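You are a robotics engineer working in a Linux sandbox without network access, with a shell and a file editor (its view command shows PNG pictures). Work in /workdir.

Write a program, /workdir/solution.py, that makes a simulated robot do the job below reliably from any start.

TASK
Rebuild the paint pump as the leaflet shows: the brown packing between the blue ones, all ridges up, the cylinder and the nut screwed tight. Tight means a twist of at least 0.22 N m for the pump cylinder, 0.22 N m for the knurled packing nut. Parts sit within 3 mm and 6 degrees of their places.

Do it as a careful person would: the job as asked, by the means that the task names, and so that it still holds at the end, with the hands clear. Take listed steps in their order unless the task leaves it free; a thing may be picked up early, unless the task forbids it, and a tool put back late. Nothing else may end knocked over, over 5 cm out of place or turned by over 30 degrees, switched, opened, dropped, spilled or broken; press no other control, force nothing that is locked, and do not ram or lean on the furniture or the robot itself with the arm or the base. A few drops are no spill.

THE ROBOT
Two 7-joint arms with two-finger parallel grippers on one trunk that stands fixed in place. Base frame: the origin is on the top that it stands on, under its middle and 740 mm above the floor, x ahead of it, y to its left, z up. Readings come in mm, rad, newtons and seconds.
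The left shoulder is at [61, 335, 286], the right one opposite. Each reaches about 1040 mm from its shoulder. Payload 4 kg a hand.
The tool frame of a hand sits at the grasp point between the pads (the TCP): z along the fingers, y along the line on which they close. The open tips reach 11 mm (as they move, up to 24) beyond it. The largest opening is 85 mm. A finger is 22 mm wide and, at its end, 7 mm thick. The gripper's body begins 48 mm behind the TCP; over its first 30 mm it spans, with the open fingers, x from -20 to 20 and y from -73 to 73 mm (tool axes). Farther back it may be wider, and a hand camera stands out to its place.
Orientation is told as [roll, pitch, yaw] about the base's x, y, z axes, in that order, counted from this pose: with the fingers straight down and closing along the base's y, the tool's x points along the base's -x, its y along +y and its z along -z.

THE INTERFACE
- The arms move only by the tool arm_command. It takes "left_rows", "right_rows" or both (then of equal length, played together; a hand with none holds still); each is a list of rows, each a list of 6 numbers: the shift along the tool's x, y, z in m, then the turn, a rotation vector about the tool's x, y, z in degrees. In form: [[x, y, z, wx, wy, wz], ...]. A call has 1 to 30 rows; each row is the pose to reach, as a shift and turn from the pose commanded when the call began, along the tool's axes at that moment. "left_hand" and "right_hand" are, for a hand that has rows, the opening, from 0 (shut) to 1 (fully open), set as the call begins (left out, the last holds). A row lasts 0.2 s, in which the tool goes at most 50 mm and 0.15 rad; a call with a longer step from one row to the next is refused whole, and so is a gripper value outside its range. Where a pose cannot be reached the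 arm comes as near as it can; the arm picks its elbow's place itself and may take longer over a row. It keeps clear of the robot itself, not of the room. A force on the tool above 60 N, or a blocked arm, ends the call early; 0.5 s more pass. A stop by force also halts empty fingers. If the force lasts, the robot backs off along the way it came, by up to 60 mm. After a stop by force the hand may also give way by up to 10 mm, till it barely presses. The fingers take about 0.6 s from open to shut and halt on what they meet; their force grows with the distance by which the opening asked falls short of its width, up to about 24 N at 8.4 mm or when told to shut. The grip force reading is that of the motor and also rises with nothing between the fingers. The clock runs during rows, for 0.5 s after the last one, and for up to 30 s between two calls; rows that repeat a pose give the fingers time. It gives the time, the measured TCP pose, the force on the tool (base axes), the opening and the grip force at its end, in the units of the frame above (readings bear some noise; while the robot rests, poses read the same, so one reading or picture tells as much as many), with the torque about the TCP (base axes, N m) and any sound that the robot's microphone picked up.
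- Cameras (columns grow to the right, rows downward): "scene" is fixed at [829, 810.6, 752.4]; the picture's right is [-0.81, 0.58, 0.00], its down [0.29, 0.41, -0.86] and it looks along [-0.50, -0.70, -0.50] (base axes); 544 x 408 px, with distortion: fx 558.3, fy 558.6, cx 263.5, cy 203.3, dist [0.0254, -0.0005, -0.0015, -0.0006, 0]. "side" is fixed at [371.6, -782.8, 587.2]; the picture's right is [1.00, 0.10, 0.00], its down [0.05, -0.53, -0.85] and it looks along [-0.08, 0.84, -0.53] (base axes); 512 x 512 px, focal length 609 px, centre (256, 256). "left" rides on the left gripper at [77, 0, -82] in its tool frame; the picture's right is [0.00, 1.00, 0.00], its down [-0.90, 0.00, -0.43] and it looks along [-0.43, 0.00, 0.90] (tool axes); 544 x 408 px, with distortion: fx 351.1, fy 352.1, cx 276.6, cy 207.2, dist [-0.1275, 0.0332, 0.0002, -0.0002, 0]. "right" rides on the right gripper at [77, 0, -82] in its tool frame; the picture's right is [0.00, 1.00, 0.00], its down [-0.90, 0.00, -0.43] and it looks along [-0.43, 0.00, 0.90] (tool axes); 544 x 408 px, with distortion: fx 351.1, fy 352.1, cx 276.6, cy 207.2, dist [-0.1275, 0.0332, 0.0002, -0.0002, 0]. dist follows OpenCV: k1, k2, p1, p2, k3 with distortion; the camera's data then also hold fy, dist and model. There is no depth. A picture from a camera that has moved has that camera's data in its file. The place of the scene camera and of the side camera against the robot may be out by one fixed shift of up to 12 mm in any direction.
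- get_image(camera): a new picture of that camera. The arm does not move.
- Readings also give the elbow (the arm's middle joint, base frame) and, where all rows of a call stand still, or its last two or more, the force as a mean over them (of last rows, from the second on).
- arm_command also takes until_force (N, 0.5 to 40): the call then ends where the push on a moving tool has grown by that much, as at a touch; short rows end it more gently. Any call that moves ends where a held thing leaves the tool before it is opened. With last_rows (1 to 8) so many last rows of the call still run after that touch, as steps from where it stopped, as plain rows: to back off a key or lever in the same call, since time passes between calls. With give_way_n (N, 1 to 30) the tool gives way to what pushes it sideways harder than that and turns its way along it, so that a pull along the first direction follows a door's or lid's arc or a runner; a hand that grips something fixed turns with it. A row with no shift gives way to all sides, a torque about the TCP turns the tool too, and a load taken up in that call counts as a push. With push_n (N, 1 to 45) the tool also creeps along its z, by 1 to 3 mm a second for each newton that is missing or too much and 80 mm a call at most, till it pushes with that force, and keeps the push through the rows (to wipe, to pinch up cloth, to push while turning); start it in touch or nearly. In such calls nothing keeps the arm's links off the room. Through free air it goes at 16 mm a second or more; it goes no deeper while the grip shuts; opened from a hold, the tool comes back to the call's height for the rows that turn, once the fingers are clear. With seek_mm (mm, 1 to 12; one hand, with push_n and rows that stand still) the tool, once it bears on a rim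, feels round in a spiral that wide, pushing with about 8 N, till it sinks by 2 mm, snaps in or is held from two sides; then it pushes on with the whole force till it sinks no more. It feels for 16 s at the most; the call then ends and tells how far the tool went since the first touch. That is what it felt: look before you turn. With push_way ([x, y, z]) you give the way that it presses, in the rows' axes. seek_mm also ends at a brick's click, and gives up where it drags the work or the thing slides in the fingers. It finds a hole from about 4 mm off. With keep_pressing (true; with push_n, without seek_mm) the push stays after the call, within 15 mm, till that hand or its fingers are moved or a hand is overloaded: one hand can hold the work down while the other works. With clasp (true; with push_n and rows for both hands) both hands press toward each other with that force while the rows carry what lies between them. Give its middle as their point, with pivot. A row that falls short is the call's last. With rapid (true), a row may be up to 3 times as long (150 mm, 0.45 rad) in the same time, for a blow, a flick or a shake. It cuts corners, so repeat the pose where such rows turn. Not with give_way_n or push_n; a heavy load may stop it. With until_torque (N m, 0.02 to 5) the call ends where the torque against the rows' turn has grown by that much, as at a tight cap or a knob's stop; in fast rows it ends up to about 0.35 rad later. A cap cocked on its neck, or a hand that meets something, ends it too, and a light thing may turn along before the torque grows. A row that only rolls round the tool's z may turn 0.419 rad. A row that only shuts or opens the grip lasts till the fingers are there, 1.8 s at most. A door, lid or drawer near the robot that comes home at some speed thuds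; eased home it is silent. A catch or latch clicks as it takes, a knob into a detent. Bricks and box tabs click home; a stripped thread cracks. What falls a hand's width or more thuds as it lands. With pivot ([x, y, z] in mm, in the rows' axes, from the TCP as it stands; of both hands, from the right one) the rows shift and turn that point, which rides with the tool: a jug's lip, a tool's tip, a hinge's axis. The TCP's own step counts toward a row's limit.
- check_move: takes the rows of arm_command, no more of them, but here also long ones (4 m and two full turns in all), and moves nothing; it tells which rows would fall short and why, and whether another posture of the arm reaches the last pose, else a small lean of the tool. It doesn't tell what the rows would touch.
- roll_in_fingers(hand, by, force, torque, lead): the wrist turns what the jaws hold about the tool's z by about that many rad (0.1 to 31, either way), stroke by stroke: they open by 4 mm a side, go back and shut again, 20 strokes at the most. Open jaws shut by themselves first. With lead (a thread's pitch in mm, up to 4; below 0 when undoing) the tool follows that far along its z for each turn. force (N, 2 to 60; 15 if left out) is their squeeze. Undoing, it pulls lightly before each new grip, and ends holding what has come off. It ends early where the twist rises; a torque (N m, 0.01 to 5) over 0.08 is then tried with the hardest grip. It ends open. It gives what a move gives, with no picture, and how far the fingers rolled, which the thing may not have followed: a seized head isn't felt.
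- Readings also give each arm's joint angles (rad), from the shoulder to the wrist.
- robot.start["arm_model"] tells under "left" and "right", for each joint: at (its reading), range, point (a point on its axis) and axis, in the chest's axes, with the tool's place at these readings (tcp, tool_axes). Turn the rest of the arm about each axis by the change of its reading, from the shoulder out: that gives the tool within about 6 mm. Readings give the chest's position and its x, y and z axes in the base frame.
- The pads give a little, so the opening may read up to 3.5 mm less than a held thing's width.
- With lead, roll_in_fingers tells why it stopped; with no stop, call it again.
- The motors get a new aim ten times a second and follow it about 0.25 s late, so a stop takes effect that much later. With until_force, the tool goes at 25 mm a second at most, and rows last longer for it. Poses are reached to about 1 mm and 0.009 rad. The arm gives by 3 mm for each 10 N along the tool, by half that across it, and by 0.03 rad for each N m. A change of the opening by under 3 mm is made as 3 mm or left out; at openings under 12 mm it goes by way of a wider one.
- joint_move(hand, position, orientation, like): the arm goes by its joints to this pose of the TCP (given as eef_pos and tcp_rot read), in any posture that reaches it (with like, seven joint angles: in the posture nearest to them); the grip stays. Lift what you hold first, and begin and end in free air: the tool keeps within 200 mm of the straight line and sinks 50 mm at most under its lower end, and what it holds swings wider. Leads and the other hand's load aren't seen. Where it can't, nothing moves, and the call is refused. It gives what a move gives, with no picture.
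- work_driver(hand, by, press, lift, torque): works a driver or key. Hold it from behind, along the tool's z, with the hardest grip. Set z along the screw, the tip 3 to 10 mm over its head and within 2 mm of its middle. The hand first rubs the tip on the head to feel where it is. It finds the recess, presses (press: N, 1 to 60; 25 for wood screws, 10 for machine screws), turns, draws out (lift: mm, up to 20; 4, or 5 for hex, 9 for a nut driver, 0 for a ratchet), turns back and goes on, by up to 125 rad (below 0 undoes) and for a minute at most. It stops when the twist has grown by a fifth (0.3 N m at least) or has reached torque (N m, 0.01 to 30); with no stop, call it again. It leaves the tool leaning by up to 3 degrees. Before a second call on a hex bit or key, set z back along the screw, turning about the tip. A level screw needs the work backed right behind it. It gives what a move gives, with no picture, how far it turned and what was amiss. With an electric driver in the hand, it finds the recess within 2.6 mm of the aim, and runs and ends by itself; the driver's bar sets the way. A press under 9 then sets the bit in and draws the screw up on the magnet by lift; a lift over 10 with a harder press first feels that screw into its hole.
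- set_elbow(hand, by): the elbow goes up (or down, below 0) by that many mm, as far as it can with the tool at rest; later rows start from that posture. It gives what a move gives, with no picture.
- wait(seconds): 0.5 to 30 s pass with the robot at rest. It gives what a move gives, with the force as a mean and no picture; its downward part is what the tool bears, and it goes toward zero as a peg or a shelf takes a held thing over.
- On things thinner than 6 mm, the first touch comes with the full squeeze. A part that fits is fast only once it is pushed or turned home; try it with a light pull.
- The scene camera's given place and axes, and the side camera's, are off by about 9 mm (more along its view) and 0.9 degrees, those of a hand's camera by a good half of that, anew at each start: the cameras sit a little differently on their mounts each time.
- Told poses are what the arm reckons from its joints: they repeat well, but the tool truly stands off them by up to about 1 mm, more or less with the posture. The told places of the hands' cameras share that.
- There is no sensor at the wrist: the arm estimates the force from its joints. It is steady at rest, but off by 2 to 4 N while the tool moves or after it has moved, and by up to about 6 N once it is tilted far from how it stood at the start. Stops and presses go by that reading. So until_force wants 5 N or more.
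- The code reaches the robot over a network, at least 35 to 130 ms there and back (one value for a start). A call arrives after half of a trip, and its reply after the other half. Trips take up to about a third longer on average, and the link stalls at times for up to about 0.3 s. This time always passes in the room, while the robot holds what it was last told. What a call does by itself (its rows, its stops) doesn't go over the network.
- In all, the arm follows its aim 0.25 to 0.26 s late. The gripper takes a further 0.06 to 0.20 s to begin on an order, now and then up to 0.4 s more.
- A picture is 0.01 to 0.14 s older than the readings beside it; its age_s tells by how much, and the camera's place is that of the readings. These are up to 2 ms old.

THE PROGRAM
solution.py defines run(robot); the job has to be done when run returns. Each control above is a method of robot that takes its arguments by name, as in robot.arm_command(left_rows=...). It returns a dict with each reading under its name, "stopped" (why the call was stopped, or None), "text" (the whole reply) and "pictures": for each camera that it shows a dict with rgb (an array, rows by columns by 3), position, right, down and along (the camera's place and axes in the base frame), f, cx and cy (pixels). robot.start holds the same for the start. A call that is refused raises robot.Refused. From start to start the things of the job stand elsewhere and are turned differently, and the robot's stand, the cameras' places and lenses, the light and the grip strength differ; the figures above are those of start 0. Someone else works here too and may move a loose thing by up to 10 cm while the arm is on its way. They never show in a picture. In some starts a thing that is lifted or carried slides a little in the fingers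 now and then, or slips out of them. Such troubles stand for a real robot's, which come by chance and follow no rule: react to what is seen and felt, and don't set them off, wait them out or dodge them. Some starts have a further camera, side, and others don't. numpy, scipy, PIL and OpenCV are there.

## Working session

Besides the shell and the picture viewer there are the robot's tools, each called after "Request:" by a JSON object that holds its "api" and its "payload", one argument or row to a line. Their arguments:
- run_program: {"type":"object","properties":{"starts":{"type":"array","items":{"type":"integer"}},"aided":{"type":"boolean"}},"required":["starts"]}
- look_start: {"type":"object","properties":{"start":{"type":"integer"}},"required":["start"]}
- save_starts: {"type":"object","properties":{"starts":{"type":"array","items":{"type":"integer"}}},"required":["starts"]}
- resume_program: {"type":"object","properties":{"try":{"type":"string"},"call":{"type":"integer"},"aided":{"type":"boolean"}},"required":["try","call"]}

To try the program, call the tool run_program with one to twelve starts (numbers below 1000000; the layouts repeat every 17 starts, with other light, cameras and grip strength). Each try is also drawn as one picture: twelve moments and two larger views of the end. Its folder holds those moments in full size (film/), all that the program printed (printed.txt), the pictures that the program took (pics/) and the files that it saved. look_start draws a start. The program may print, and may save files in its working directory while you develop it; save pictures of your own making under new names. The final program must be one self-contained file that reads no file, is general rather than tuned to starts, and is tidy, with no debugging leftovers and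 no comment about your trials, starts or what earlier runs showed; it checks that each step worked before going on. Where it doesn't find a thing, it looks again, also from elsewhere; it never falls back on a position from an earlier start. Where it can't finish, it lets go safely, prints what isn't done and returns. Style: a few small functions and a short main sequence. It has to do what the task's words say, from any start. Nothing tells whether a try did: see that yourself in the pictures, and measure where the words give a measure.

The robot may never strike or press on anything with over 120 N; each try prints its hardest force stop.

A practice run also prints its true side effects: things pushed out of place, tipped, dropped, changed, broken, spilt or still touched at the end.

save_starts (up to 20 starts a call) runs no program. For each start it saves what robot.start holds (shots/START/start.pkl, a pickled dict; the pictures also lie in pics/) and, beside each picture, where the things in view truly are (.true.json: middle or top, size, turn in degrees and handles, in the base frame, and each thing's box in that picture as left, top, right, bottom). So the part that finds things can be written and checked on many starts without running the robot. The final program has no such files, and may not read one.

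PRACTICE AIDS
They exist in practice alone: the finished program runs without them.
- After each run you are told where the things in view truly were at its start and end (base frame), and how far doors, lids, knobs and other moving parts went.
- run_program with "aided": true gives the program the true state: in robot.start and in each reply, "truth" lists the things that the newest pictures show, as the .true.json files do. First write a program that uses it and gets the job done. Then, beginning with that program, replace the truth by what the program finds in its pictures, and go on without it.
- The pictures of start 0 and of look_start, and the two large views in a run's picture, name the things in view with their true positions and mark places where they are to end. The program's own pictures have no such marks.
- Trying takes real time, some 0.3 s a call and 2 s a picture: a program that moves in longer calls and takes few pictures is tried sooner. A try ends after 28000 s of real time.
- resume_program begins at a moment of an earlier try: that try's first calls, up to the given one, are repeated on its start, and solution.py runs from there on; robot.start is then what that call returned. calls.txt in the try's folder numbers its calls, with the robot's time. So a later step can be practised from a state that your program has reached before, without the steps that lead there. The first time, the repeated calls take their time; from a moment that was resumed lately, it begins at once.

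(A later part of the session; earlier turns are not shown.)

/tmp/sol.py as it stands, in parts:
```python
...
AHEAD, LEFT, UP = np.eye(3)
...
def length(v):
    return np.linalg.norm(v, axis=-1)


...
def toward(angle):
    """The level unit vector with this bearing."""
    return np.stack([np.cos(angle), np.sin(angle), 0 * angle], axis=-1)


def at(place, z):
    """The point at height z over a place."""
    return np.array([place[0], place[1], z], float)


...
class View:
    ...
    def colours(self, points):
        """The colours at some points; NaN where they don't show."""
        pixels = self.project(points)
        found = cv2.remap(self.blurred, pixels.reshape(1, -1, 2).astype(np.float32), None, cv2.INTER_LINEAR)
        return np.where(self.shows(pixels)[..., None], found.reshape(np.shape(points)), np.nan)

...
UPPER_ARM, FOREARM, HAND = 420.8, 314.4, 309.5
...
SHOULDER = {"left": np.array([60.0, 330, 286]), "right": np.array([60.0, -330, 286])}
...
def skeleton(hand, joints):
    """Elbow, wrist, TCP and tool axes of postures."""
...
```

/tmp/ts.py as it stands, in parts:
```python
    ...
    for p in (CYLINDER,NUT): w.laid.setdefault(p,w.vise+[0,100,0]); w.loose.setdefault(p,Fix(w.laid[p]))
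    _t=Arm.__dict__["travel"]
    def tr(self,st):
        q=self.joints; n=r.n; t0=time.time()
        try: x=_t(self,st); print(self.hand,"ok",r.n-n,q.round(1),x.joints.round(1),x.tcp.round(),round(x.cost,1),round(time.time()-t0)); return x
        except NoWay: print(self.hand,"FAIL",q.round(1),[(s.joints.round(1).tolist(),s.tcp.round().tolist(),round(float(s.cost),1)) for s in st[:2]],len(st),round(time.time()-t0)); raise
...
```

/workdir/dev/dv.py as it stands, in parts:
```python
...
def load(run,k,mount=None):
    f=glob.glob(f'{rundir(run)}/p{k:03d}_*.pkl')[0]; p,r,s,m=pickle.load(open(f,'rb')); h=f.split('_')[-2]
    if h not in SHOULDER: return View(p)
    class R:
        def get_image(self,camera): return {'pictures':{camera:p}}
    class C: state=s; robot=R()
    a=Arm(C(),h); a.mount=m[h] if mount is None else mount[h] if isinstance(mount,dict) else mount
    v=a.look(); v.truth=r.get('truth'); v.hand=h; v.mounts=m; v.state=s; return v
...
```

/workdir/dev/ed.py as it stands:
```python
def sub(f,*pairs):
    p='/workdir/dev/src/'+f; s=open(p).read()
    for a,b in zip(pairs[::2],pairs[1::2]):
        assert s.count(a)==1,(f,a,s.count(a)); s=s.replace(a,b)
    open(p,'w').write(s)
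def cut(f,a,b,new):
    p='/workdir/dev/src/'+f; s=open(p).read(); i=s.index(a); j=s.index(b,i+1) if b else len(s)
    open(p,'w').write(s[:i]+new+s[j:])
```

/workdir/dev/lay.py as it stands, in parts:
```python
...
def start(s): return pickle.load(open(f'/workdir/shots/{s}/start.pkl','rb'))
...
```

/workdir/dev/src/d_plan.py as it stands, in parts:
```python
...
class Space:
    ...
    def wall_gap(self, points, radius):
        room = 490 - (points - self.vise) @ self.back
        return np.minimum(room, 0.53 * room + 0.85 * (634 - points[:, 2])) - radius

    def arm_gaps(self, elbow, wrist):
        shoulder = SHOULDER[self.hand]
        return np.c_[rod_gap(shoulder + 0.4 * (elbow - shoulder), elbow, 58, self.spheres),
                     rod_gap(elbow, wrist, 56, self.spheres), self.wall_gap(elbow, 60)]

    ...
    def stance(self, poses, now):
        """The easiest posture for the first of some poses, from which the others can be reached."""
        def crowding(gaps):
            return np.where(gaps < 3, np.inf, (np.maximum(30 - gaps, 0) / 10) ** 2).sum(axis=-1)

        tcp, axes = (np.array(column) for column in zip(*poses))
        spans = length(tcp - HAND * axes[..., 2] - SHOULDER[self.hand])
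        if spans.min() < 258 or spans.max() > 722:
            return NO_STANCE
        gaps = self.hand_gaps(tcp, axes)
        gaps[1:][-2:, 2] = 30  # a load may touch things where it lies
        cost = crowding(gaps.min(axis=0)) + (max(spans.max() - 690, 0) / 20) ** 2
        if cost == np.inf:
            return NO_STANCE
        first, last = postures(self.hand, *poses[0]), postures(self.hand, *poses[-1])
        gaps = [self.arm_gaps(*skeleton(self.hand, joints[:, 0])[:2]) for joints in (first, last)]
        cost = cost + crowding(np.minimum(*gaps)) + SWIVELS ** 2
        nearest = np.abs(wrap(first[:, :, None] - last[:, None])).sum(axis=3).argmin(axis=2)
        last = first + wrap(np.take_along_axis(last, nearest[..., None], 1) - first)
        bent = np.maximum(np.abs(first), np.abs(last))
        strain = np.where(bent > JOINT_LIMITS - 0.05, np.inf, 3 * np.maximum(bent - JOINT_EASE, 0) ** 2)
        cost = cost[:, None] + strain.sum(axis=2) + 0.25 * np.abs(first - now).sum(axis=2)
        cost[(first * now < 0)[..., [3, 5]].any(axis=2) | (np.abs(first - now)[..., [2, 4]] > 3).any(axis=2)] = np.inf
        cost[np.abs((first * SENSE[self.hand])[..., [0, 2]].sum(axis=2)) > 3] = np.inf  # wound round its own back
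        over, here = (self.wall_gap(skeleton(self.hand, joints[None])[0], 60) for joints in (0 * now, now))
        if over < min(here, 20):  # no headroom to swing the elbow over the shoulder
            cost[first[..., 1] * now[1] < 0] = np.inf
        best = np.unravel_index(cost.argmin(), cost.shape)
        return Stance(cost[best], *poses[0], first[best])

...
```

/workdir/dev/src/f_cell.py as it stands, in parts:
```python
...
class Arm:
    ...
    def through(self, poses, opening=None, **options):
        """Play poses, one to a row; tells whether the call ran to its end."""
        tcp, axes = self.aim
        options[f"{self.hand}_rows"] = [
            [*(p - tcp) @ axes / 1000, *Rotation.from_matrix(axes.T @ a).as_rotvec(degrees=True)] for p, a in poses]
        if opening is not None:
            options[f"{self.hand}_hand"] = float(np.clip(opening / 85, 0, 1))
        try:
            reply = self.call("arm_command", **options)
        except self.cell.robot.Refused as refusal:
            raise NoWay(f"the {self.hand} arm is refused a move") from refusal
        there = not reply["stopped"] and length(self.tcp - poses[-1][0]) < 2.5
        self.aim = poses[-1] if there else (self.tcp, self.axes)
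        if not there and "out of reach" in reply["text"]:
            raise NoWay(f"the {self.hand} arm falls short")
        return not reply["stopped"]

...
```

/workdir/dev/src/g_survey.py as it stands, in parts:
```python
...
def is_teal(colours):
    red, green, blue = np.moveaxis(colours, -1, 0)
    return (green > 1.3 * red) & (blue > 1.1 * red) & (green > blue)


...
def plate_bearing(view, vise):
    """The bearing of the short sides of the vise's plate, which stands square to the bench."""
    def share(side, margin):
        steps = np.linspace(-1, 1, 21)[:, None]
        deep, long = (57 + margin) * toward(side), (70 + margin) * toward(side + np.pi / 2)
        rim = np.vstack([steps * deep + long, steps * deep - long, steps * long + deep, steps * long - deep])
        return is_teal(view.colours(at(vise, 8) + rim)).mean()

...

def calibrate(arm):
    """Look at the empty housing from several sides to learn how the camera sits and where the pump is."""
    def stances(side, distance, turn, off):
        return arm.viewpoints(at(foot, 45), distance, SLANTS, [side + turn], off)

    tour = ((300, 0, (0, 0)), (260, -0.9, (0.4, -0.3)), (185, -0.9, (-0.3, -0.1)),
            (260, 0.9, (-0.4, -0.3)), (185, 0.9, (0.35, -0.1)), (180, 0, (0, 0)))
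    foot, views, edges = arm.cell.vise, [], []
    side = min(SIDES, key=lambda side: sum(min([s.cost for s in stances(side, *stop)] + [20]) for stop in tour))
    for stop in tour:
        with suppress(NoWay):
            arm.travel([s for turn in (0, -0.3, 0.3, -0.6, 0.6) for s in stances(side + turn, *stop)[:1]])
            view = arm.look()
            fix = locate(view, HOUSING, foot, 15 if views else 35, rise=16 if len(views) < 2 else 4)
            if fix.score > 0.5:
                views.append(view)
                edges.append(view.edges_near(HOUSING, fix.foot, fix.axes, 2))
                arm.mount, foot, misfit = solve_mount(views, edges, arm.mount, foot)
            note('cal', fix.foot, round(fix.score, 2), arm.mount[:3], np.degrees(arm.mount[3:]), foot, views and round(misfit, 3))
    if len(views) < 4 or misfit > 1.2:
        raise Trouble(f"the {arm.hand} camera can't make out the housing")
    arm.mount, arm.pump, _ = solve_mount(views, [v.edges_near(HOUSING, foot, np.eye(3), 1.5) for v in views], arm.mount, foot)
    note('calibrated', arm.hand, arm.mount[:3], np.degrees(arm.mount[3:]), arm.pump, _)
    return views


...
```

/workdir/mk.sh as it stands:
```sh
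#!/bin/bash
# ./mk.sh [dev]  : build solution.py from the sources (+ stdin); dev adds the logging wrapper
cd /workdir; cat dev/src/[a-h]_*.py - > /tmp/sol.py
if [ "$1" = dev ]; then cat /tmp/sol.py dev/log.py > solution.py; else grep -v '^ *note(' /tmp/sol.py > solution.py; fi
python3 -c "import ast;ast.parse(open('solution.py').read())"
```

```bash
cd /workdir; n=$(grep -n -m1 "stops so far" runs/040_start63/log.txt | cut -d: -f1); sed -n "$((n-5)),$((n+2))p" runs/040_start63/log.txt | sed 's/np.float64//g' | cut -c1-620; for s in 61 63 65; do echo == $s; grep -E '# (fit|found|close|wide)' runs/040_start$s/log.txt | sed 's/np.float64//g' | cut -c1-150 | grep -B1 -E 'found|close|wide' ; done
```

```text
 151   621  301.9 arm_c l [114.6, -19.5, 130.6] [0.0, -0.0, 0.09] w 37.7 21.8 F [16.6, -1.3, 1.9] q [0.6, 1.0, -1.6, 2.0, 1.1, 1.3, 0.5]
 152   629  305.5 arm_c l [99.6, -19.5, 129.7] [-0.0, -0.04, 2.87] w 52.3 0.0 F [1.5, -3.1, 0.0] q [1.7, 0.4, 0.4, 2.1, -0.3, 0.8, -0.9]
 153   637  309.3 arm_c l [126.9, -18.5, 129.3] [0.01, -0.03, 0.1] w 38.4 24.7 F [39.1, -6.3, -0.9] q [0.6, 1.0, -1.6, 2.0, 1.1, 1.4, 0.5]
 154   643  312.8 arm_c l [72.4, -19.5, 131.4] [0.01, -0.11, 2.85] w 52.1 0.1 F [1.0, -2.4, 0.8] q [1.7, 0.4, 0.4, 2.1, -0.3, 0.8, -0.8]
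 155   651  317.1 arm_c l [71.8, -19.4, 130.7] [0.02, 0.11, 0.04] w 0.0 20.2 F [2.0, -1.1, 0.0] q [0.6, 0.9, -1.4, 2.0, 0.9, 1.1, 0.7]
 156   658  320.3 arm_c l [63.7, -20.1, 133.9] [0.06, -0.09, 2.14] w 52.3 0.1 F [-0.7, 0.2, 0.1] q [1.5, 0.4, 0.1, 2.0, -0.2, 0.8, -0.3] stops so far: 1, the hardest at 60 N stopped in row 10 (left hand): the force on the tool passed its limit at 60 N (the readings are from after the stop); the commanded pose is now the measured one
 157   666  324.0 arm_c l [64.1, -19.5, 132.1] [0.04, 0.11, 0.0] w 0.0 14.5 F [1.2, -1.6, -0.1] q [0.7, 0.7, -1.2, 2.0, 0.7, 1.0, 0.9] left hand out of reach, approached as far as the arm can: row 10 (row 10: the arm would meet the robot's body; short by 0.0 mm and 0.262 rad) stops so far: 1, the hardest at 60 N
 158   674  327.7 arm_c l [63.3, -19.3, 133.4] [-0.0, -0.11, 2.8] w 52.1 0.1 F [-0.2, -2.4, -0.2] q [2.1, 0.5, 0.9, 2.1, -0.6, 0.9, -0.5] stops so far: 1, the hardest at 60 N
== 61
   # fit ball guide after call 80
   # close ball guide [ 286. -285.   12.] 0.0 3 [ 327.52 -295.67   12.94] 1.62 0.2 0.2
   # wide ball guide [ 286. -285.   10.] [([346.0, -285.0, 12.0], 0.94)] 20
   # close ball guide [ 346. -285.   12.] 0.94 3 [ 345.78 -285.58   11.58] 0.0 0.93 0.93
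   # found ball guide [ 345.78 -285.58   11.5 ] [-0. -0. -1.]
   # close ball guide [ 237. -108.    0.] 0.0 3 [249.31 -93.23  14.01] 1.55 0.76 0.76
   # found ball guide [249.31 -93.23  14.05] [-0.73  0.69 -0.02]
   # close ball guide [236. -71.  11.] 0.0 3 [239.68 -69.48  11.63] 0.0 0.89 0.89
   # found ball guide [239.68 -69.48  11.5 ] [0. 0. 1.]
== 63
   # fit packing nut after call 309
   # close packing nut [ 62. 102.  13.] 0.0 3 [ 32.52 100.47  13.5 ] 0.0 0.87 0.87
   # found packing nut [ 32.52 100.47  13.  ] [0. 0. 1.]
== 65
   # fit packing nut after call 283
   # close packing nut [-31. 121.  13.] 0.87 3 [ 23.73 171.11  19.21] 3.14 0.27 0.27
   # wide packing nut [-31. 121.  10.] [([28.0, 181.0, 14.0], 0.89)] 17
   # close packing nut [ 28. 181.  14.] 0.89 3 [ 27.71 180.72  13.16] 0.0 0.9 0.9
   # found packing nut [ 27.71 180.72  13.  ] [ 0. -0.  1.]
```

```bash
cd /workdir; n=$(grep -n -m1 "stops so far" runs/040_start63/log.txt | cut -d: -f1); sed -n "$((n-19)),$((n+16))p" runs/040_start63/log.txt | sed 's/np.float64//g; s/stops so far: 1, the hardest at 60 N//' | cut -c1-230
```

```text
 138   554  267.6 arm_c l [113.9, -19.6, 139.0] [-0.0, -0.0, 2.88] w 48.5 0.0 F [0.9, -1.6, 0.4] q [1.0, 0.4, -0.5, 2.0, 0.3, 0.8, -1.4]
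 139   557  269.3 arm_c l [113.8, -20.0, 224.4] [0.0, -0.0, 2.88] w 48.5 0.1 F [1.5, -0.1, -1.0] q [1.0, 0.2, -0.5, 1.9, 0.1, 1.0, -1.3]
 140   560  270.7 joint l [127.7, -22.9, 259.7] [0.0, -0.0, 2.88] w 48.5 0.1 F [0.8, -1.5, -1.4] q [0.9, 0.2, -0.6, 1.8, 0.1, 1.2, -1.3]
 141 picture 38 left
   # inspect pump cylinder [-0.1   0.59  0.  ] 0.82 0.99
 142   564  272.4 arm_c l [127.6, -23.1, 259.4] [0.0, -0.0, 2.88] w 52.3 0.0 F [0.7, -1.6, -1.5] q [0.9, 0.2, -0.6, 1.8, 0.1, 1.2, -1.3]
 143   566  273.9 joint l [114.1, -19.1, 202.5] [-0.0, -0.0, 2.88] w 52.3 0.0 F [0.4, -1.2, 1.0] q [1.0, 0.3, -0.5, 1.9, 0.2, 1.0, -1.3]
 144   569  275.5 arm_c l [113.9, -19.1, 131.9] [-0.0, -0.0, 2.88] w 52.3 0.0 F [0.6, -1.3, 0.6] q [1.1, 0.4, -0.4, 2.1, 0.3, 0.7, -1.4]
 145   577  279.6 arm_c l [116.6, -19.4, 131.8] [-0.0, -0.01, 0.08] w 38.4 24.3 F [4.6, -0.6, 3.1] q [0.6, 1.0, -1.6, 2.0, 1.1, 1.3, 0.5]
 146   583  283.2 arm_c l [114.1, -19.5, 132.5] [0.0, -0.0, 2.88] w 52.1 0.0 F [0.6, -1.9, 0.3] q [1.7, 0.4, 0.4, 2.1, -0.2, 0.7, -0.9]
 147   591  287.0 arm_c l [117.2, -19.3, 132.0] [-0.0, -0.0, 0.08] w 37.7 24.6 F [4.0, 2.7, 1.8] q [0.5, 1.0, -1.6, 2.0, 1.1, 1.3, 0.5]
 148   598  290.6 arm_c l [110.4, -19.5, 132.2] [0.0, -0.01, 2.88] w 52.3 0.0 F [1.8, -2.0, -0.6] q [1.7, 0.4, 0.4, 2.1, -0.2, 0.7, -0.9]
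 149   607  294.4 arm_c l [114.8, -19.4, 131.9] [0.0, -0.01, 0.08] w 37.7 22.3 F [8.1, 0.2, 2.0] q [0.6, 1.0, -1.6, 2.0, 1.1, 1.3, 0.5]
 150   614  298.2 arm_c l [106.9, -19.1, 130.8] [-0.0, -0.02, 2.88] w 52.3 0.1 F [-0.3, -0.6, 0.3] q [1.7, 0.4, 0.4, 2.1, -0.2, 0.7, -0.9]
 151   621  301.9 arm_c l [114.6, -19.5, 130.6] [0.0, -0.0, 0.09] w 37.7 21.8 F [16.6, -1.3, 1.9] q [0.6, 1.0, -1.6, 2.0, 1.1, 1.3, 0.5]
 152   629  305.5 arm_c l [99.6, -19.5, 129.7] [-0.0, -0.04, 2.87] w 52.3 0.0 F [1.5, -3.1, 0.0] q [1.7, 0.4, 0.4, 2.1, -0.3, 0.8, -0.9]
 153   637  309.3 arm_c l [126.9, -18.5, 129.3] [0.01, -0.03, 0.1] w 38.4 24.7 F [39.1, -6.3, -0.9] q [0.6, 1.0, -1.6, 2.0, 1.1, 1.4, 0.5]
 154   643  312.8 arm_c l [72.4, -19.5, 131.4] [0.01, -0.11, 2.85] w 52.1 0.1 F [1.0, -2.4, 0.8] q [1.7, 0.4, 0.4, 2.1, -0.3, 0.8, -0.8]
 155   651  317.1 arm_c l [71.8, -19.4, 130.7] [0.02, 0.11, 0.04] w 0.0 20.2 F [2.0, -1.1, 0.0] q [0.6, 0.9, -1.4, 2.0, 0.9, 1.1, 0.7]
 156   658  320.3 arm_c l [63.7, -20.1, 133.9] [0.06, -0.09, 2.14] w 52.3 0.1 F [-0.7, 0.2, 0.1] q [1.5, 0.4, 0.1, 2.0, -0.2, 0.8, -0.3]  stopped in row 10 (left hand): the force on the tool passed its limit at 60 N (the readings 
 157   666  324.0 arm_c l [64.1, -19.5, 132.1] [0.04, 0.11, 0.0] w 0.0 14.5 F [1.2, -1.6, -0.1] q [0.7, 0.7, -1.2, 2.0, 0.7, 1.0, 0.9] left hand out of reach, approached as far as the arm can: row 10 (row 10: the arm would meet th
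 158   674  327.7 arm_c l [63.3, -19.3, 133.4] [-0.0, -0.11, 2.8] w 52.1 0.1 F [-0.2, -2.4, -0.2] q [2.1, 0.5, 0.9, 2.1, -0.6, 0.9, -0.5] 
 159   681  331.6 arm_c l [64.0, -19.4, 131.9] [0.04, 0.1, 0.0] w 0.0 18.9 F [1.2, -1.7, 1.2] q [0.7, 0.7, -1.2, 2.0, 0.7, 1.0, 0.9] 
 160   688  335.3 arm_c l [64.3, -19.6, 133.0] [-0.0, -0.12, 2.81] w 52.8 0.1 F [0.6, -1.8, 0.2] q [2.1, 0.5, 0.9, 2.1, -0.6, 0.9, -0.5] 
 161   695  339.4 arm_c l [63.6, -19.8, 131.8] [0.04, 0.1, 0.0] w 0.0 18.2 F [1.0, -0.6, -0.2] q [0.7, 0.7, -1.2, 2.0, 0.7, 1.0, 0.9] 
 162   702  343.1 arm_c l [64.5, -20.0, 133.7] [-0.0, -0.11, 2.8] w 52.8 0.0 F [2.0, -2.3, 1.3] q [2.1, 0.5, 0.9, 2.1, -0.6, 0.9, -0.5] 
 163   705  344.4 arm_c l [64.0, -19.3, 133.2] [-0.06, -0.04, 2.53] w 52.8 0.0 F [2.1, -1.3, -0.7] q [2.2, 0.5, 0.9, 2.0, -0.5, 0.9, -0.4] 
 164   709  346.8 roll_ l [64.0, -19.3, 133.1] [-0.06, -0.04, 2.54] w 0.0 18.5 F [2.2, -1.5, -0.6] q [2.2, 0.5, 0.9, 2.0, -0.5, 0.9, -0.4]  fingers rolled: 0.0 strokes: 0 stopped: the jaws are shut, and hold nothing
 165   713  348.7 arm_c l [78.6, -44.7, 133.1] [0.07, -0.05, 2.95] w 52.3 0.0 F [0.7, 0.7, -0.8] q [2.1, 0.5, 0.9, 2.1, -0.7, 0.8, -0.6] stops so far: 2, the hardest at 60 N stopped in row 4 (left hand): the arm was blocked (hand 
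 166   719  352.6 arm_c l [78.8, -45.0, 132.1] [-0.05, 0.08, 0.14] w 0.0 18.8 F [1.4, -0.9, 0.1] q [0.7, 0.7, -1.1, 2.0, 0.7, 0.9, 0.8] stops so far: 2, the hardest at 60 N
 167   726  356.2 arm_c l [78.0, -55.0, 140.2] [0.09, -0.05, 2.92] w 50.9 0.1 F [-6.1, -1.2, 3.7] q [2.1, 0.5, 0.9, 2.1, -0.7, 0.8, -0.6] stops so far: 2, the hardest at 60 N
 168   733  360.2 arm_c l [78.8, -45.1, 132.7] [-0.05, 0.08, 0.14] w 0.0 20.2 F [0.2, 0.3, -0.6] q [0.7, 0.7, -1.1, 2.0, 0.7, 0.9, 0.8] stops so far: 2, the hardest at 60 N
 169   739  364.0 arm_c l [77.7, -55.5, 140.3] [0.09, -0.05, 2.92] w 52.8 0.0 F [1.1, -1.6, -1.1] q [2.1, 0.5, 0.9, 2.0, -0.6, 0.8, -0.6] stops so far: 2, the hardest at 60 N
 170   747  367.1 arm_c l [56.1, -23.1, 138.6] [-0.0, -0.08, 1.91] w 52.1 0.0 F [-2.2, -0.7, 2.8] q [2.0, 0.4, 0.7, 2.0, -0.4, 0.9, 0.0] stops so far: 3, the hardest at 60 N stopped in row 10 (left hand): the arm was blocked (hand
 171   750  369.5 roll_ l [56.7, -22.6, 138.0] [-0.0, -0.08, 1.9] w 0.0 18.2 F [1.8, -0.6, 0.7] q [2.0, 0.4, 0.7, 2.0, -0.4, 0.9, 0.1] stops so far: 3, the hardest at 60 N fingers rolled: 0.0 strokes: 0 stopped: the jaws are shut,
 172   755  371.9 arm_c l [114.5, -19.6, 133.0] [0.0, -0.0, 2.88] w 52.8 0.1 F [0.7, -1.7, 0.0] q [2.1, 0.5, 0.9, 2.1, -0.5, 0.8, -0.6] stops so far: 3, the hardest at 60 N
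```

```bash
cd /workdir; cat runs/0[234]*/log.txt | grep -E "arm_c" | grep -oE "(out of reach[^:]*:|stopped[^:]*: [a-z ]{20}|the commanded pose[a-z ]*)" | sed -E 's/[0-9]+/N/g; s/(left|right) hand//' | sort | uniq -c | sort -rn | head -20
python3 - <<'E'
import pickle,glob,numpy as np,cv2
B=[3,4,5,7,9,11]; out=[]
for f in glob.glob('/workdir/shots/*/start.pkl')+glob.glob('/workdir/runs/0[34]*/start.pkl'):
    s=int(f.split('/')[3].split('start')[-1]); st=pickle.load(open(f,'rb'))
    if s%17 not in B or st['clock']: continue
    for c in ('scene','side'):
        if c in st['pictures']:
            p=st['pictures'][c]; 
            for P in ([150,460,680],):
                d=np.array(P)-p['position']; z=d@p['along']; u=p['cx']+p['f']*(d@p['right'])/z; v=p['cy']+p['f']*(d@p['down'])/z
                if z>0 and -50<u<p['rgb'].shape[1]+50: out.append((round(v),round(u),s,c,f))
print(sorted(out)[::-1][:8])
E
```

```text
    345 stopped in row N (): the force on the too
    342 the commanded pose now lies on the row
     20 the commanded pose is now the measured one
     13 stopped in row N (): the held thing left 
     11 out of reach, approached as far as the arm can:
      4 stopped in row N (): the arm was blocked 
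[(576, -9, 1006, 'scene', '/workdir/shots/1006/start.pkl'), (576, -9, 1006, 'scene', '/workdir/runs/040_start1006/start.pkl'), (-9, 300, 1007, 'side', '/workdir/shots/1007/start.pkl'), (-9, 296, 1024, 'side', '/workdir/shots/1024/start.pkl'), (-20, 332, 45, 'scene', '/workdir/runs/037_start45/start.pkl'), (-37, 528, 62, 'side', '/workdir/runs/040_start62/start.pkl'), (-47, 329, 1076, 'side', '/workdir/shots/1076/start.pkl'), (-59, 241, 58, 'side', '/workdir/runs/037_start58/start.pkl')]
```

```bash
cd /workdir; cat runs/0[34]*/log.txt | grep -m2 "now lies on the row" | cut -c150-; cat runs/0[234]*/log.txt | grep "out of reach" | sed 's/.*\] \(left\|right\) hand/../' | cut -c1-230 | head -12; python3 - <<'E'
import pickle,numpy as np,cv2
ims=[]
for f,c in (('shots/1006','scene'),('shots/1007','side'),('runs/037_start45','scene'),('shots/1024','side'),('shots/3','scene'),('shots/9','scene')):
    p=pickle.load(open(f'/workdir/{f}/start.pkl','rb'))['pictures'][c]; print(f,np.round(p['position']),np.round(p['along'],2))
    ims.append(cv2.resize(p['rgb'][:,:,::-1],(520,420)))
cv2.imwrite('/tmp/m.png',np.vstack([np.hstack(ims[:3]),np.hstack(ims[3:])]))
E
```

```text
 4 (right hand): the force on the tool changed by as much as was asked; the commanded pose now lies on the row's line, as far along as the tool got
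w 8 (left hand): the force on the tool changed by as much as was asked; the commanded pose now lies on the row's line, as far along as the tool got
.. out of reach, approached as far as the arm can: row 1 (row 1: the arm would meet the other arm; short by 18.0 mm and 0.0 rad)
.. out of reach, approached as far as the arm can: row 1 (row 1: the arm would meet the other arm; short by 4.0 mm and 0.0 rad)
.. out of reach, approached as far as the arm can: row 1 (row 1: the arm would meet the other arm; short by 28.0 mm and 0.0 rad)
.. out of reach, approached as far as the arm can: row 1 (row 1: the arm would meet the other arm; short by 28.0 mm and 0.0 rad)
.. out of reach, approached as far as the arm can: row 1 (row 1: the arm would meet the other arm; short by 28.0 mm and 0.0 rad)
.. out of reach, approached as far as the arm can: row 1 (row 1: the arm would meet the other arm; short by 28.0 mm and 0.0 rad)
.. out of reach, approached as far as the arm can: row 1 (row 1: the arm would meet the other arm; short by 25.0 mm and 0.0 rad)
.. out of reach, approached as far as the arm can: row 1 (row 1: the arm would meet the other arm; short by 22.0 mm and 0.0 rad)
.. out of reach, approached as far as the arm can: row 1 (row 1: the arm can't take that pose from this posture; short by 0.0 mm and 0.052 rad)
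.. out of reach, approached as far as the arm can: row 3 (row 3: joint 6 at its end (1 is at the shoulder); short by 6.0 mm and 0.0 rad)
.. out of reach, approached as far as the arm can: row 10 (row 10: the arm would meet the robot's body; short by 0.0 mm and 0.262 rad) stops so far: 1, the hardest at 60 N
shots/1006 [ -67.  399. 1234.] [ 0.2  -0.55 -0.81]
shots/1007 [  599. -1475.   434.] [-0.28  0.93 -0.24]
runs/037_start45 [  866. -1651.  1006.] [-0.37  0.78 -0.5 ]
shots/1024 [  580. -1480.   434.] [-0.26  0.94 -0.23]
shots/3 [-318.   14.  821.] [ 0.64 -0.2  -0.74]
shots/9 [-435. -157.  796.] [ 0.69 -0.24 -0.68]
```

View /tmp/m.png

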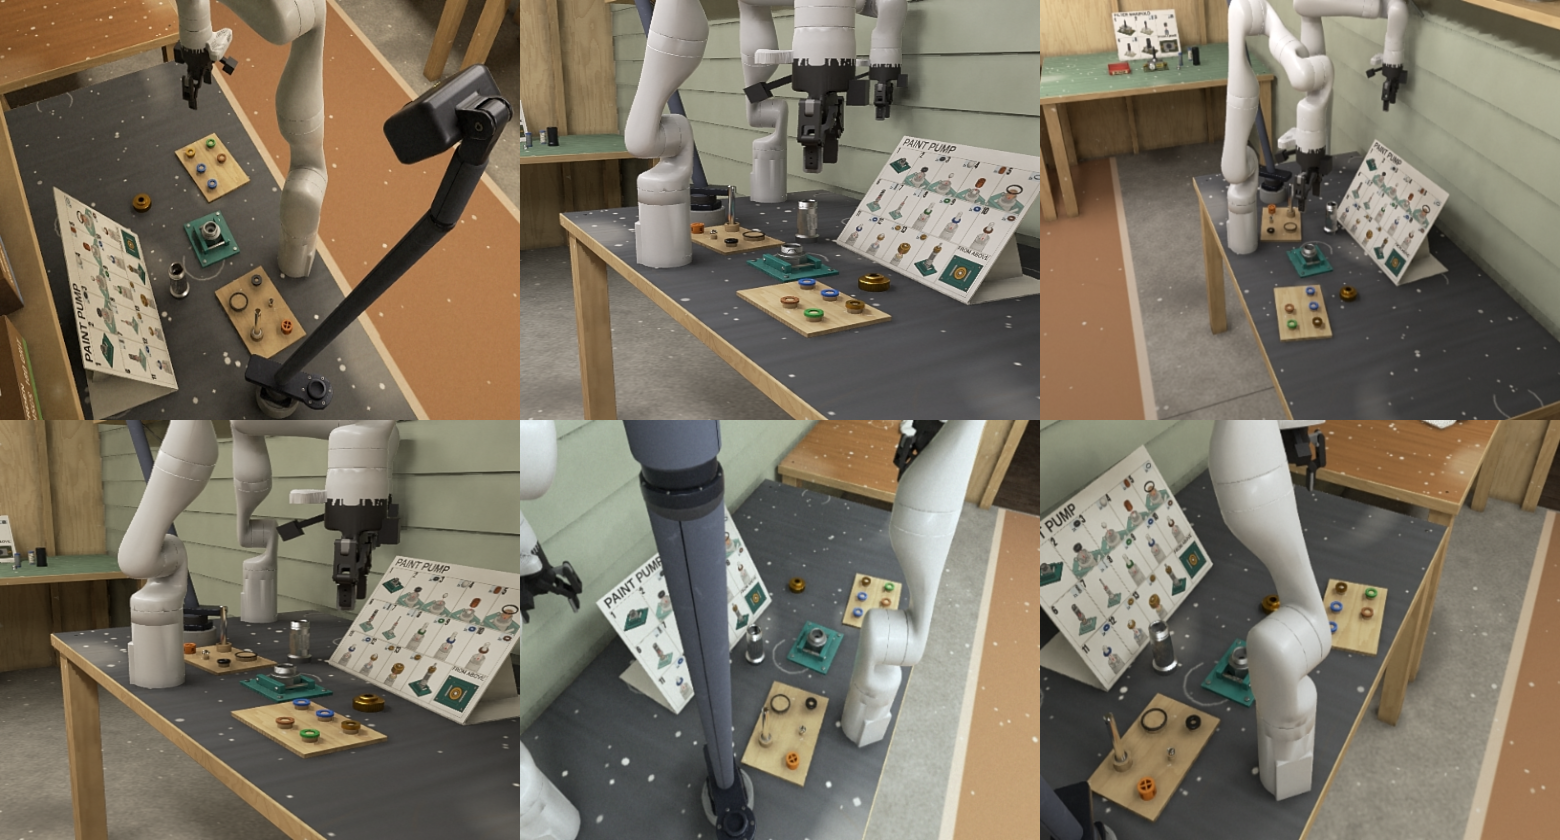

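```bash
cd /workdir; python3 - <<'E'
import sys; sys.path.insert(0,'dev')
from ed import *
cut('g_survey.py','''    def share(side, margin):''','''

def calibrate''','''    steps = np.arange(-110, 110, 1.5)
    points = at(vise, 8) + steps[:, None, None] * LEFT + steps[:, None] * AHEAD
    teal = is_teal(view.colours(points))
    dy, dx = np.gradient(cv2.GaussianBlur(teal.astype(float), (0, 0), 2))
    side = np.angle(((dx + 1j * dy) ** 4).sum()) / 4
    return min(side, side + np.pi / 2, key=lambda side: np.std(points[teal] @ toward(side)))
''')
sub('d_plan.py','''    def arm_gaps(self, elbow, wrist):''','''    def headroom(self, elbow):
        return np.maximum(180 - (elbow - self.vise) @ self.back, 700 - elbow[..., 2])

    def arm_gaps(self, elbow, wrist):''',
'''self.wall_gap(elbow, 60)]''','''self.wall_gap(elbow, 60), self.headroom(elbow)]''',
'''        cost[(first * now < 0)[..., [3, 5]].any(axis=2) | (np.abs(first - now)[..., [2, 4]] > 3).any(axis=2)] = np.inf
''','''        cost[np.abs(first - now)[..., 2] > 3] += 10
        cost[(first * now < 0)[..., [3, 5]].any(axis=2) | (np.abs(first - now)[..., 4] > 3)] = np.inf
''',
'''        over, here = (self.wall_gap(skeleton(self.hand, joints[None])[0], 60) for joints in (0 * now, now))
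        if over < min(here, 20):  # no headroom to swing the elbow over the shoulder
''','''        if self.headroom(SHOULDER[self.hand] + UPPER_ARM * UP) < 20:  # the elbow can't swing over the shoulder
''')
sub('f_cell.py','''        there = not reply["stopped"] and length(self.tcp - poses[-1][0]) < 2.5
        self.aim = poses[-1] if there else (self.tcp, self.axes)
        if not there and "out of reach" in reply["text"]:
''','''        short = "out of reach" in reply["text"]
        self.aim = (self.tcp, self.axes) if short or reply["stopped"] else poses[-1]
        if short and length(self.tcp - poses[-1][0]) > 2.5:
''')
E
sed -n '/^def plate_bearing/,/^def calibrate/p' dev/src/g_survey.py; ./mk.sh </dev/null
sed -i 's/^    _t=Arm.__dict__\["travel"\]/    _t=globals().setdefault("_T",Arm.travel)/' /tmp/ts.py
python3 - <<'E'
s=open('/tmp/ts.py').read()
s=s.replace('print(self.hand,"ok",r.n-n,','self.hand=="left" and r.n-n>2 and [print("    via",np.round(q,1),*[np.round(x).astype(int) for x in skeleton("left",np.array(q))[:3:2]]) for q in r.log[n-r.n:]]; print(self.hand,"ok",r.n-n,')
open('/tmp/ts.py','w').write(s)
E
(timeout 500 python3 /tmp/ts.py 1006 > /tmp/o0 2>&1 &) ; timeout 500 python3 /tmp/ts.py 1078 > /tmp/o1 2>&1; sleep 20; cat /tmp/o0 /tmp/o1 | grep -v "^right ok" | cut -c1-260
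```

```text
def plate_bearing(view, vise):
    """The bearing of the short sides of the vise's plate, which stands square to the bench."""
    steps = np.arange(-110, 110, 1.5)
    points = at(vise, 8) + steps[:, None, None] * LEFT + steps[:, None] * AHEAD
    teal = is_teal(view.colours(points))
    dy, dx = np.gradient(cv2.GaussianBlur(teal.astype(float), (0, 0), 2))
    side = np.angle(((dx + 1j * dy) ** 4).sum()) / 4
    return min(side, side + np.pi / 2, key=lambda side: np.std(points[teal] @ toward(side)))


def calibrate(arm):
left FAIL [ 2.1 -0.4  1.6  2.   0.4  1.2  2.4] [] 0 0
    via [ 1.6 -0.4  0.8  2.1  0.6  1.4  2.2] [ 63 501 671] [323 312 322]
    via [-0.6 -0.5 -1.3  1.5 -0.2  1.5  0.2] [-111  216  653] [229  35 418]
    via [-2.  -0.7 -2.6  0.7 -0.3  1.6  0.1] [172  75 601] [ 443 -175  355]
    via [-1.9 -1.  -2.6  0.8 -0.4  1.5  0.3] [167   5 530] [ 362 -242  203]
left ok 4 [ 2.1 -0.4  1.6  2.   0.4  1.2  2.4] [-1.9 -1.  -2.6  0.8 -0.4  1.5  0.3] [ 362. -242.  203.] 13.7 1
left ok 1 [-1.9 -1.  -2.6  0.8 -0.4  1.5  0.3] [-1.7 -1.1 -2.6  0.7 -0.4  1.4  0. ] [ 237. -321.  130.] 0.6 0
left FAIL [-1.7 -1.1 -2.6  0.7 -0.4  1.4  0. ] [] 0 0
left ok 1 [-1.7 -1.1 -2.6  0.7 -0.4  1.4  0. ] [-1.7 -0.9 -2.6  1.1 -0.6  1.3 -1.5] [ 252. -269.  129.] 0.9 0
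left ok 1 [-1.7 -0.9 -2.6  1.1 -0.6  1.3 -1.5] [-1.8 -1.1 -2.5  0.6 -0.6  1.5 -0.8] [ 293. -315.  125.] 1.2 0
1006 3 rrr|rrrrrr||llll ok moves 18 5s {'left': [-1, 1, 1], 'right': [1, 1, 1]}
left FAIL [ 2.  -0.3  1.5  1.9  0.3  1.2  2.6] [] 0 0
    via [-0.7 -0.4 -1.4  2.2 -0.4  1.5  2. ] [-62 233 677] [ 79 169 244]
    via [-1.9 -0.8 -2.7  0.7 -0.3  1.5  0.3] [150  34 571] [ 364 -276  305]
    via [-1.9 -1.  -2.6  0.8 -0.4  1.5  0.3] [167   5 530] [ 362 -242  203]
left ok 3 [ 2.  -0.3  1.5  1.9  0.3  1.2  2.6] [-1.9 -1.  -2.6  0.8 -0.4  1.5  0.3] [ 362. -242.  203.] 13.6 1
left ok 1 [-1.9 -1.  -2.6  0.8 -0.4  1.5  0.3] [-1.7 -1.1 -2.6  0.7 -0.4  1.4  0. ] [ 237. -321.  130.] 0.6 0
left FAIL [-1.7 -1.1 -2.6  0.7 -0.4  1.4  0. ] [] 0 0
left ok 1 [-1.7 -1.1 -2.6  0.7 -0.4  1.4  0. ] [-1.7 -0.9 -2.6  1.1 -0.6  1.3 -1.5] [ 252. -269.  129.] 0.9 0
left ok 1 [-1.7 -0.9 -2.6  1.1 -0.6  1.3 -1.5] [-1.8 -1.1 -2.5  0.6 -0.6  1.5 -0.8] [ 293. -315.  125.] 1.2 0
1078 7 rrr|rrrrrr||llll ok moves 17 5s {'left': [-1, 1, 1], 'right': [1, 1, 1]}
```

```bash
cd /workdir; for d in runs/037_* runs/040_*; do s=${d##*start}; echo -n "$s($((s%17))): "; grep -E '# cal' $d/log.txt | awk '{ if ($2=="calibrated") {printf "%s%d ", substr($3,1,1), n; n=0} else n++ } END {printf "| "}'; done; echo; grep -E '# cal' runs/040_start62/log.txt | sed 's/np.float64//g' | cut -c1-150
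```

```text
42(8): r6 l6 | 43(9): r6 l5 | 44(10): l6 r6 | 45(11): r6 l5 | 46(12): l5 r5 | 47(13): r5 l6 | 48(14): l5 r5 | 49(15): l6 r6 | 50(16): l4 | 52(1): l5 r5 | 54(3): r6 l4 | 58(7): r6 | 1006(3): r6 | 1078(7): r6 | 59(8): r6 l6 | 60(9): r6 l6 | 61(10): l4 r6 | 62(11): r6 l6 | 63(12): l6 r6 | 64(13): r6 l6 | 65(14): r6 l6 | 66(15): r6 l6 | 67(16): r6 l6 | 68(0): r6 l6 | 
   # cal [ 301.82 -315.82    5.25] 0.85 [ 0.   -0.41  3.89] [0.44 0.02 0.01] [ 302.29 -315.86    0.  ] 0.393
   # cal [ 297.38 -320.95   -1.44] 0.86 [-2.    7.65  7.27] [ 0.66 -0.06 -0.08] [ 294.53 -313.43    0.  ] 0.423
   # cal [ 293.68 -313.95   -0.14] 0.78 [-3.12  8.38  6.82] [0.69 0.11 0.05] [ 293.97 -313.2     0.  ] 0.407
   # cal [ 293.19 -314.22    1.01] 0.85 [-2.94  5.56  6.01] [ 0.13  0.38 -0.13] [ 293.88 -314.71    0.  ] 0.437
   # cal [ 293.65 -313.31    0.99] 0.9 [-2.05  6.21  5.85] [ 0.24  0.16 -0.12] [ 293.66 -314.53    0.  ] 0.448
   # cal [ 294.71 -314.63    2.03] 0.86 [-2.17  6.34  5.9 ] [ 0.27  0.19 -0.11] [ 293.69 -314.55    0.  ] 0.483
   # calibrated right [-2.14  6.32  5.81] [ 0.25  0.17 -0.1 ] [ 293.68 -314.51    0.  ] 0.4644621896956823
   # cal [ 295.64 -313.69    5.09] 0.88 [ 0.   -0.5   2.66] [0.65 0.09 0.06] [ 296.78 -313.22    0.  ] 0.339
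   # cal [ 295.5  -317.44    0.43] 0.89 [-2.4   2.36  4.94] [ 0.52 -0.03 -0.03] [ 291.65 -314.07    0.  ] 0.352
   # cal [ 291.76 -313.9     0.34] 0.81 [-2.56  2.2   5.32] [ 0.54 -0.01 -0.04] [ 291.83 -313.84    0.  ] 0.325
   # cal [ 292.14 -314.5     1.51] 0.85 [-3.12  0.3   4.63] [ 0.15  0.26 -0.01] [ 292.27 -314.59    0.  ] 0.345
   # cal [ 292.   -314.52   -0.48] 0.83 [-2.45  0.73  4.52] [0.22 0.1  0.  ] [ 292.08 -314.56    0.  ] 0.347
   # cal [ 292.33 -314.78    0.7 ] 0.91 [-2.72  0.45  4.58] [0.16 0.16 0.04] [ 292.08 -314.65    0.  ] 0.407
   # calibrated left [-2.78  0.43  4.45] [0.14 0.17 0.06] [ 292.06 -314.63    0.  ] 0.34801563403541214
```

```bash
cd /workdir; head -32 runs/040_start61/log.txt | sed 's/np.float64//g' | cut -c1-220
```

```text
   1     6    3.7 joint l [97.6, -58.2, 322.4] [-0.0, 0.22, 0.26] w 85.1 0.1 F [2.2, 1.9, 0.8] q [0.9, 0.2, -0.5, 1.6, -0.1, 1.3, 1.5]
   2 picture 1 left
   # vise [135.98 -48.25   0.  ] [117.05 -72.44   5.59] 0.8222554326057434
   3    12    6.4 joint l [73.1, 131.6, 283.6] [0.24, 0.07, 0.54] w 85.1 0.0 F [-0.4, 0.1, 0.8] q [0.8, -0.1, -0.5, 2.0, -0.2, 1.4, 1.4]
   4    15    7.7 joint l [21.1, 133.5, 278.8] [-0.0, 0.0, 0.26] w 85.1 0.1 F [2.4, 0.3, 0.9] q [0.9, -0.3, -0.6, 2.1, -0.2, 1.2, 1.4]
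   5 picture 2 left
   6    20   10.0 joint l [-117.3, 148.8, 278.6] [0.0, -0.0, -0.53] w 85.1 0.1 F [1.7, 0.9, 0.7] q [1.4, -0.1, -0.8, 2.0, -0.1, 1.2, 1.5]
   7 picture 3 left
   # leaflet 0.33418274 [ -98.75 -109.24    0.  ] 184.43774677078494 1.0
   8    29   15.4 joint r [197.2, -684.1, 319.8] [-0.0, 0.0, 0.64] w 85.1 0.0 F [-0.7, 0.1, 0.3] q [-0.7, 0.2, 0.6, 1.6, -0.1, 1.3, -1.2]
   9   133   47.4 joint l [13.7, 188.6, 170.0] [0.28, 0.04, -0.01] w 85.1 0.1 F [-1.8, 0.3, 1.8] q [1.4, 0.1, -0.3, 2.4, -0.1, 1.0, 1.5]
  10   136   48.9 joint l [92.3, 120.5, 129.8] [0.37, -0.08, 0.56] w 85.1 0.1 F [-2.0, 1.8, 0.6] q [1.3, 0.4, -0.0, 2.2, -0.0, 1.0, 1.3]
  11   138   50.4 joint l [109.5, -18.1, 129.7] [0.0, 0.0, 0.45] w 85.1 0.0 F [0.9, 2.1, 0.8] q [1.4, 0.4, 0.0, 2.1, -0.0, 0.7, 1.3]
  12 picture 4 left
   # cal [115.83 -71.73   2.8 ] 0.88 [-0.   -0.18  1.1 ] [0.59 0.95 0.09] [113.79 -69.57   0.  ] 0.42
  13   152   57.8 joint l [30.4, -109.3, 202.4] [0.09, -0.11, 2.08] w 85.1 0.1 F [0.6, 0.9, -0.4] q [1.4, 0.5, -0.3, 1.6, -0.0, 1.1, -0.5]
  14   155   58.9 joint l [21.3, -89.0, 207.5] [0.0, -0.15, 1.95] w 85.1 0.0 F [0.7, -0.8, 0.0] q [1.4, 0.5, -0.3, 1.6, 0.1, 1.2, -0.5]
  15 picture 5 left
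   # cal [114.39 -70.33  -1.11] 0.84 [-0.39  0.69  1.32] [0.66 0.88 0.06] [114.73 -69.88   0.  ] 0.395
  16   160   61.0 joint l [169.7, -42.2, 129.0] [0.0, -0.15, 1.95] w 85.1 0.1 F [-1.6, 0.5, 0.6] q [1.1, 0.5, -0.3, 1.8, 0.2, 1.0, -0.2]
  17 picture 6 left
   # cal [116.06 -71.41   0.24] 0.79 [1.61 1.81 1.97] [0.72 0.18 0.49] [115.28 -69.68   0.  ] 0.378
  18   164   63.7 joint l [108.8, -80.7, 124.0] [0.0, -0.15, 1.04] w 85.1 0.0 F [1.4, 1.4, -0.3] q [1.3, 0.6, -0.3, 1.8, 0.3, 1.0, 0.3]
  19 picture 7 left
   # cal [115.72 -69.16  -1.08] 0.89 [1.48 1.73 1.72] [0.71 0.23 0.48] [115.29 -69.77   0.  ] 0.378
   # calibrated left [1.27 1.79 1.5 ] [0.71 0.29 0.48] [115.29 -69.79   0.  ] 0.35608900076681693
   # leaflet 0.32609865 [-102.83  -76.69    0.  ] 184.43774677078494 1.0
   # parts 0.35 {'lve seat': [236.0, -225.0, 19.0], 'lve ball': [246.0, -295.0, 18.0], 'll guide': [256.0, -364.0, 9.0], 'ack seal': [172.0, -260.0, 19.0], 'ston rod': [183.0, -350.0, 9.0]}
   # parts 0.73 {'en gland': [230.0, 189.0, 19.0], ' packing': [163.0, 122.0, 19.0], 'ss gland': [160.0, 187.0, 19.0]}
   # parts 0.68 {'cylinder': [-12.0, -188.0, 0.0]}
   # parts 0.84 {'king nut': [84.0, 43.0, 0.0]}
  20   225   87.9 joint l [387.9, 457.6, 208.1] [0.13, -0.36, -3.05] w 85.1 0.0 F [2.0, 0.5, -0.2] q [-0.8, 0.6, -0.7, 1.6, 0.2, 1.4, -0.0]
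```

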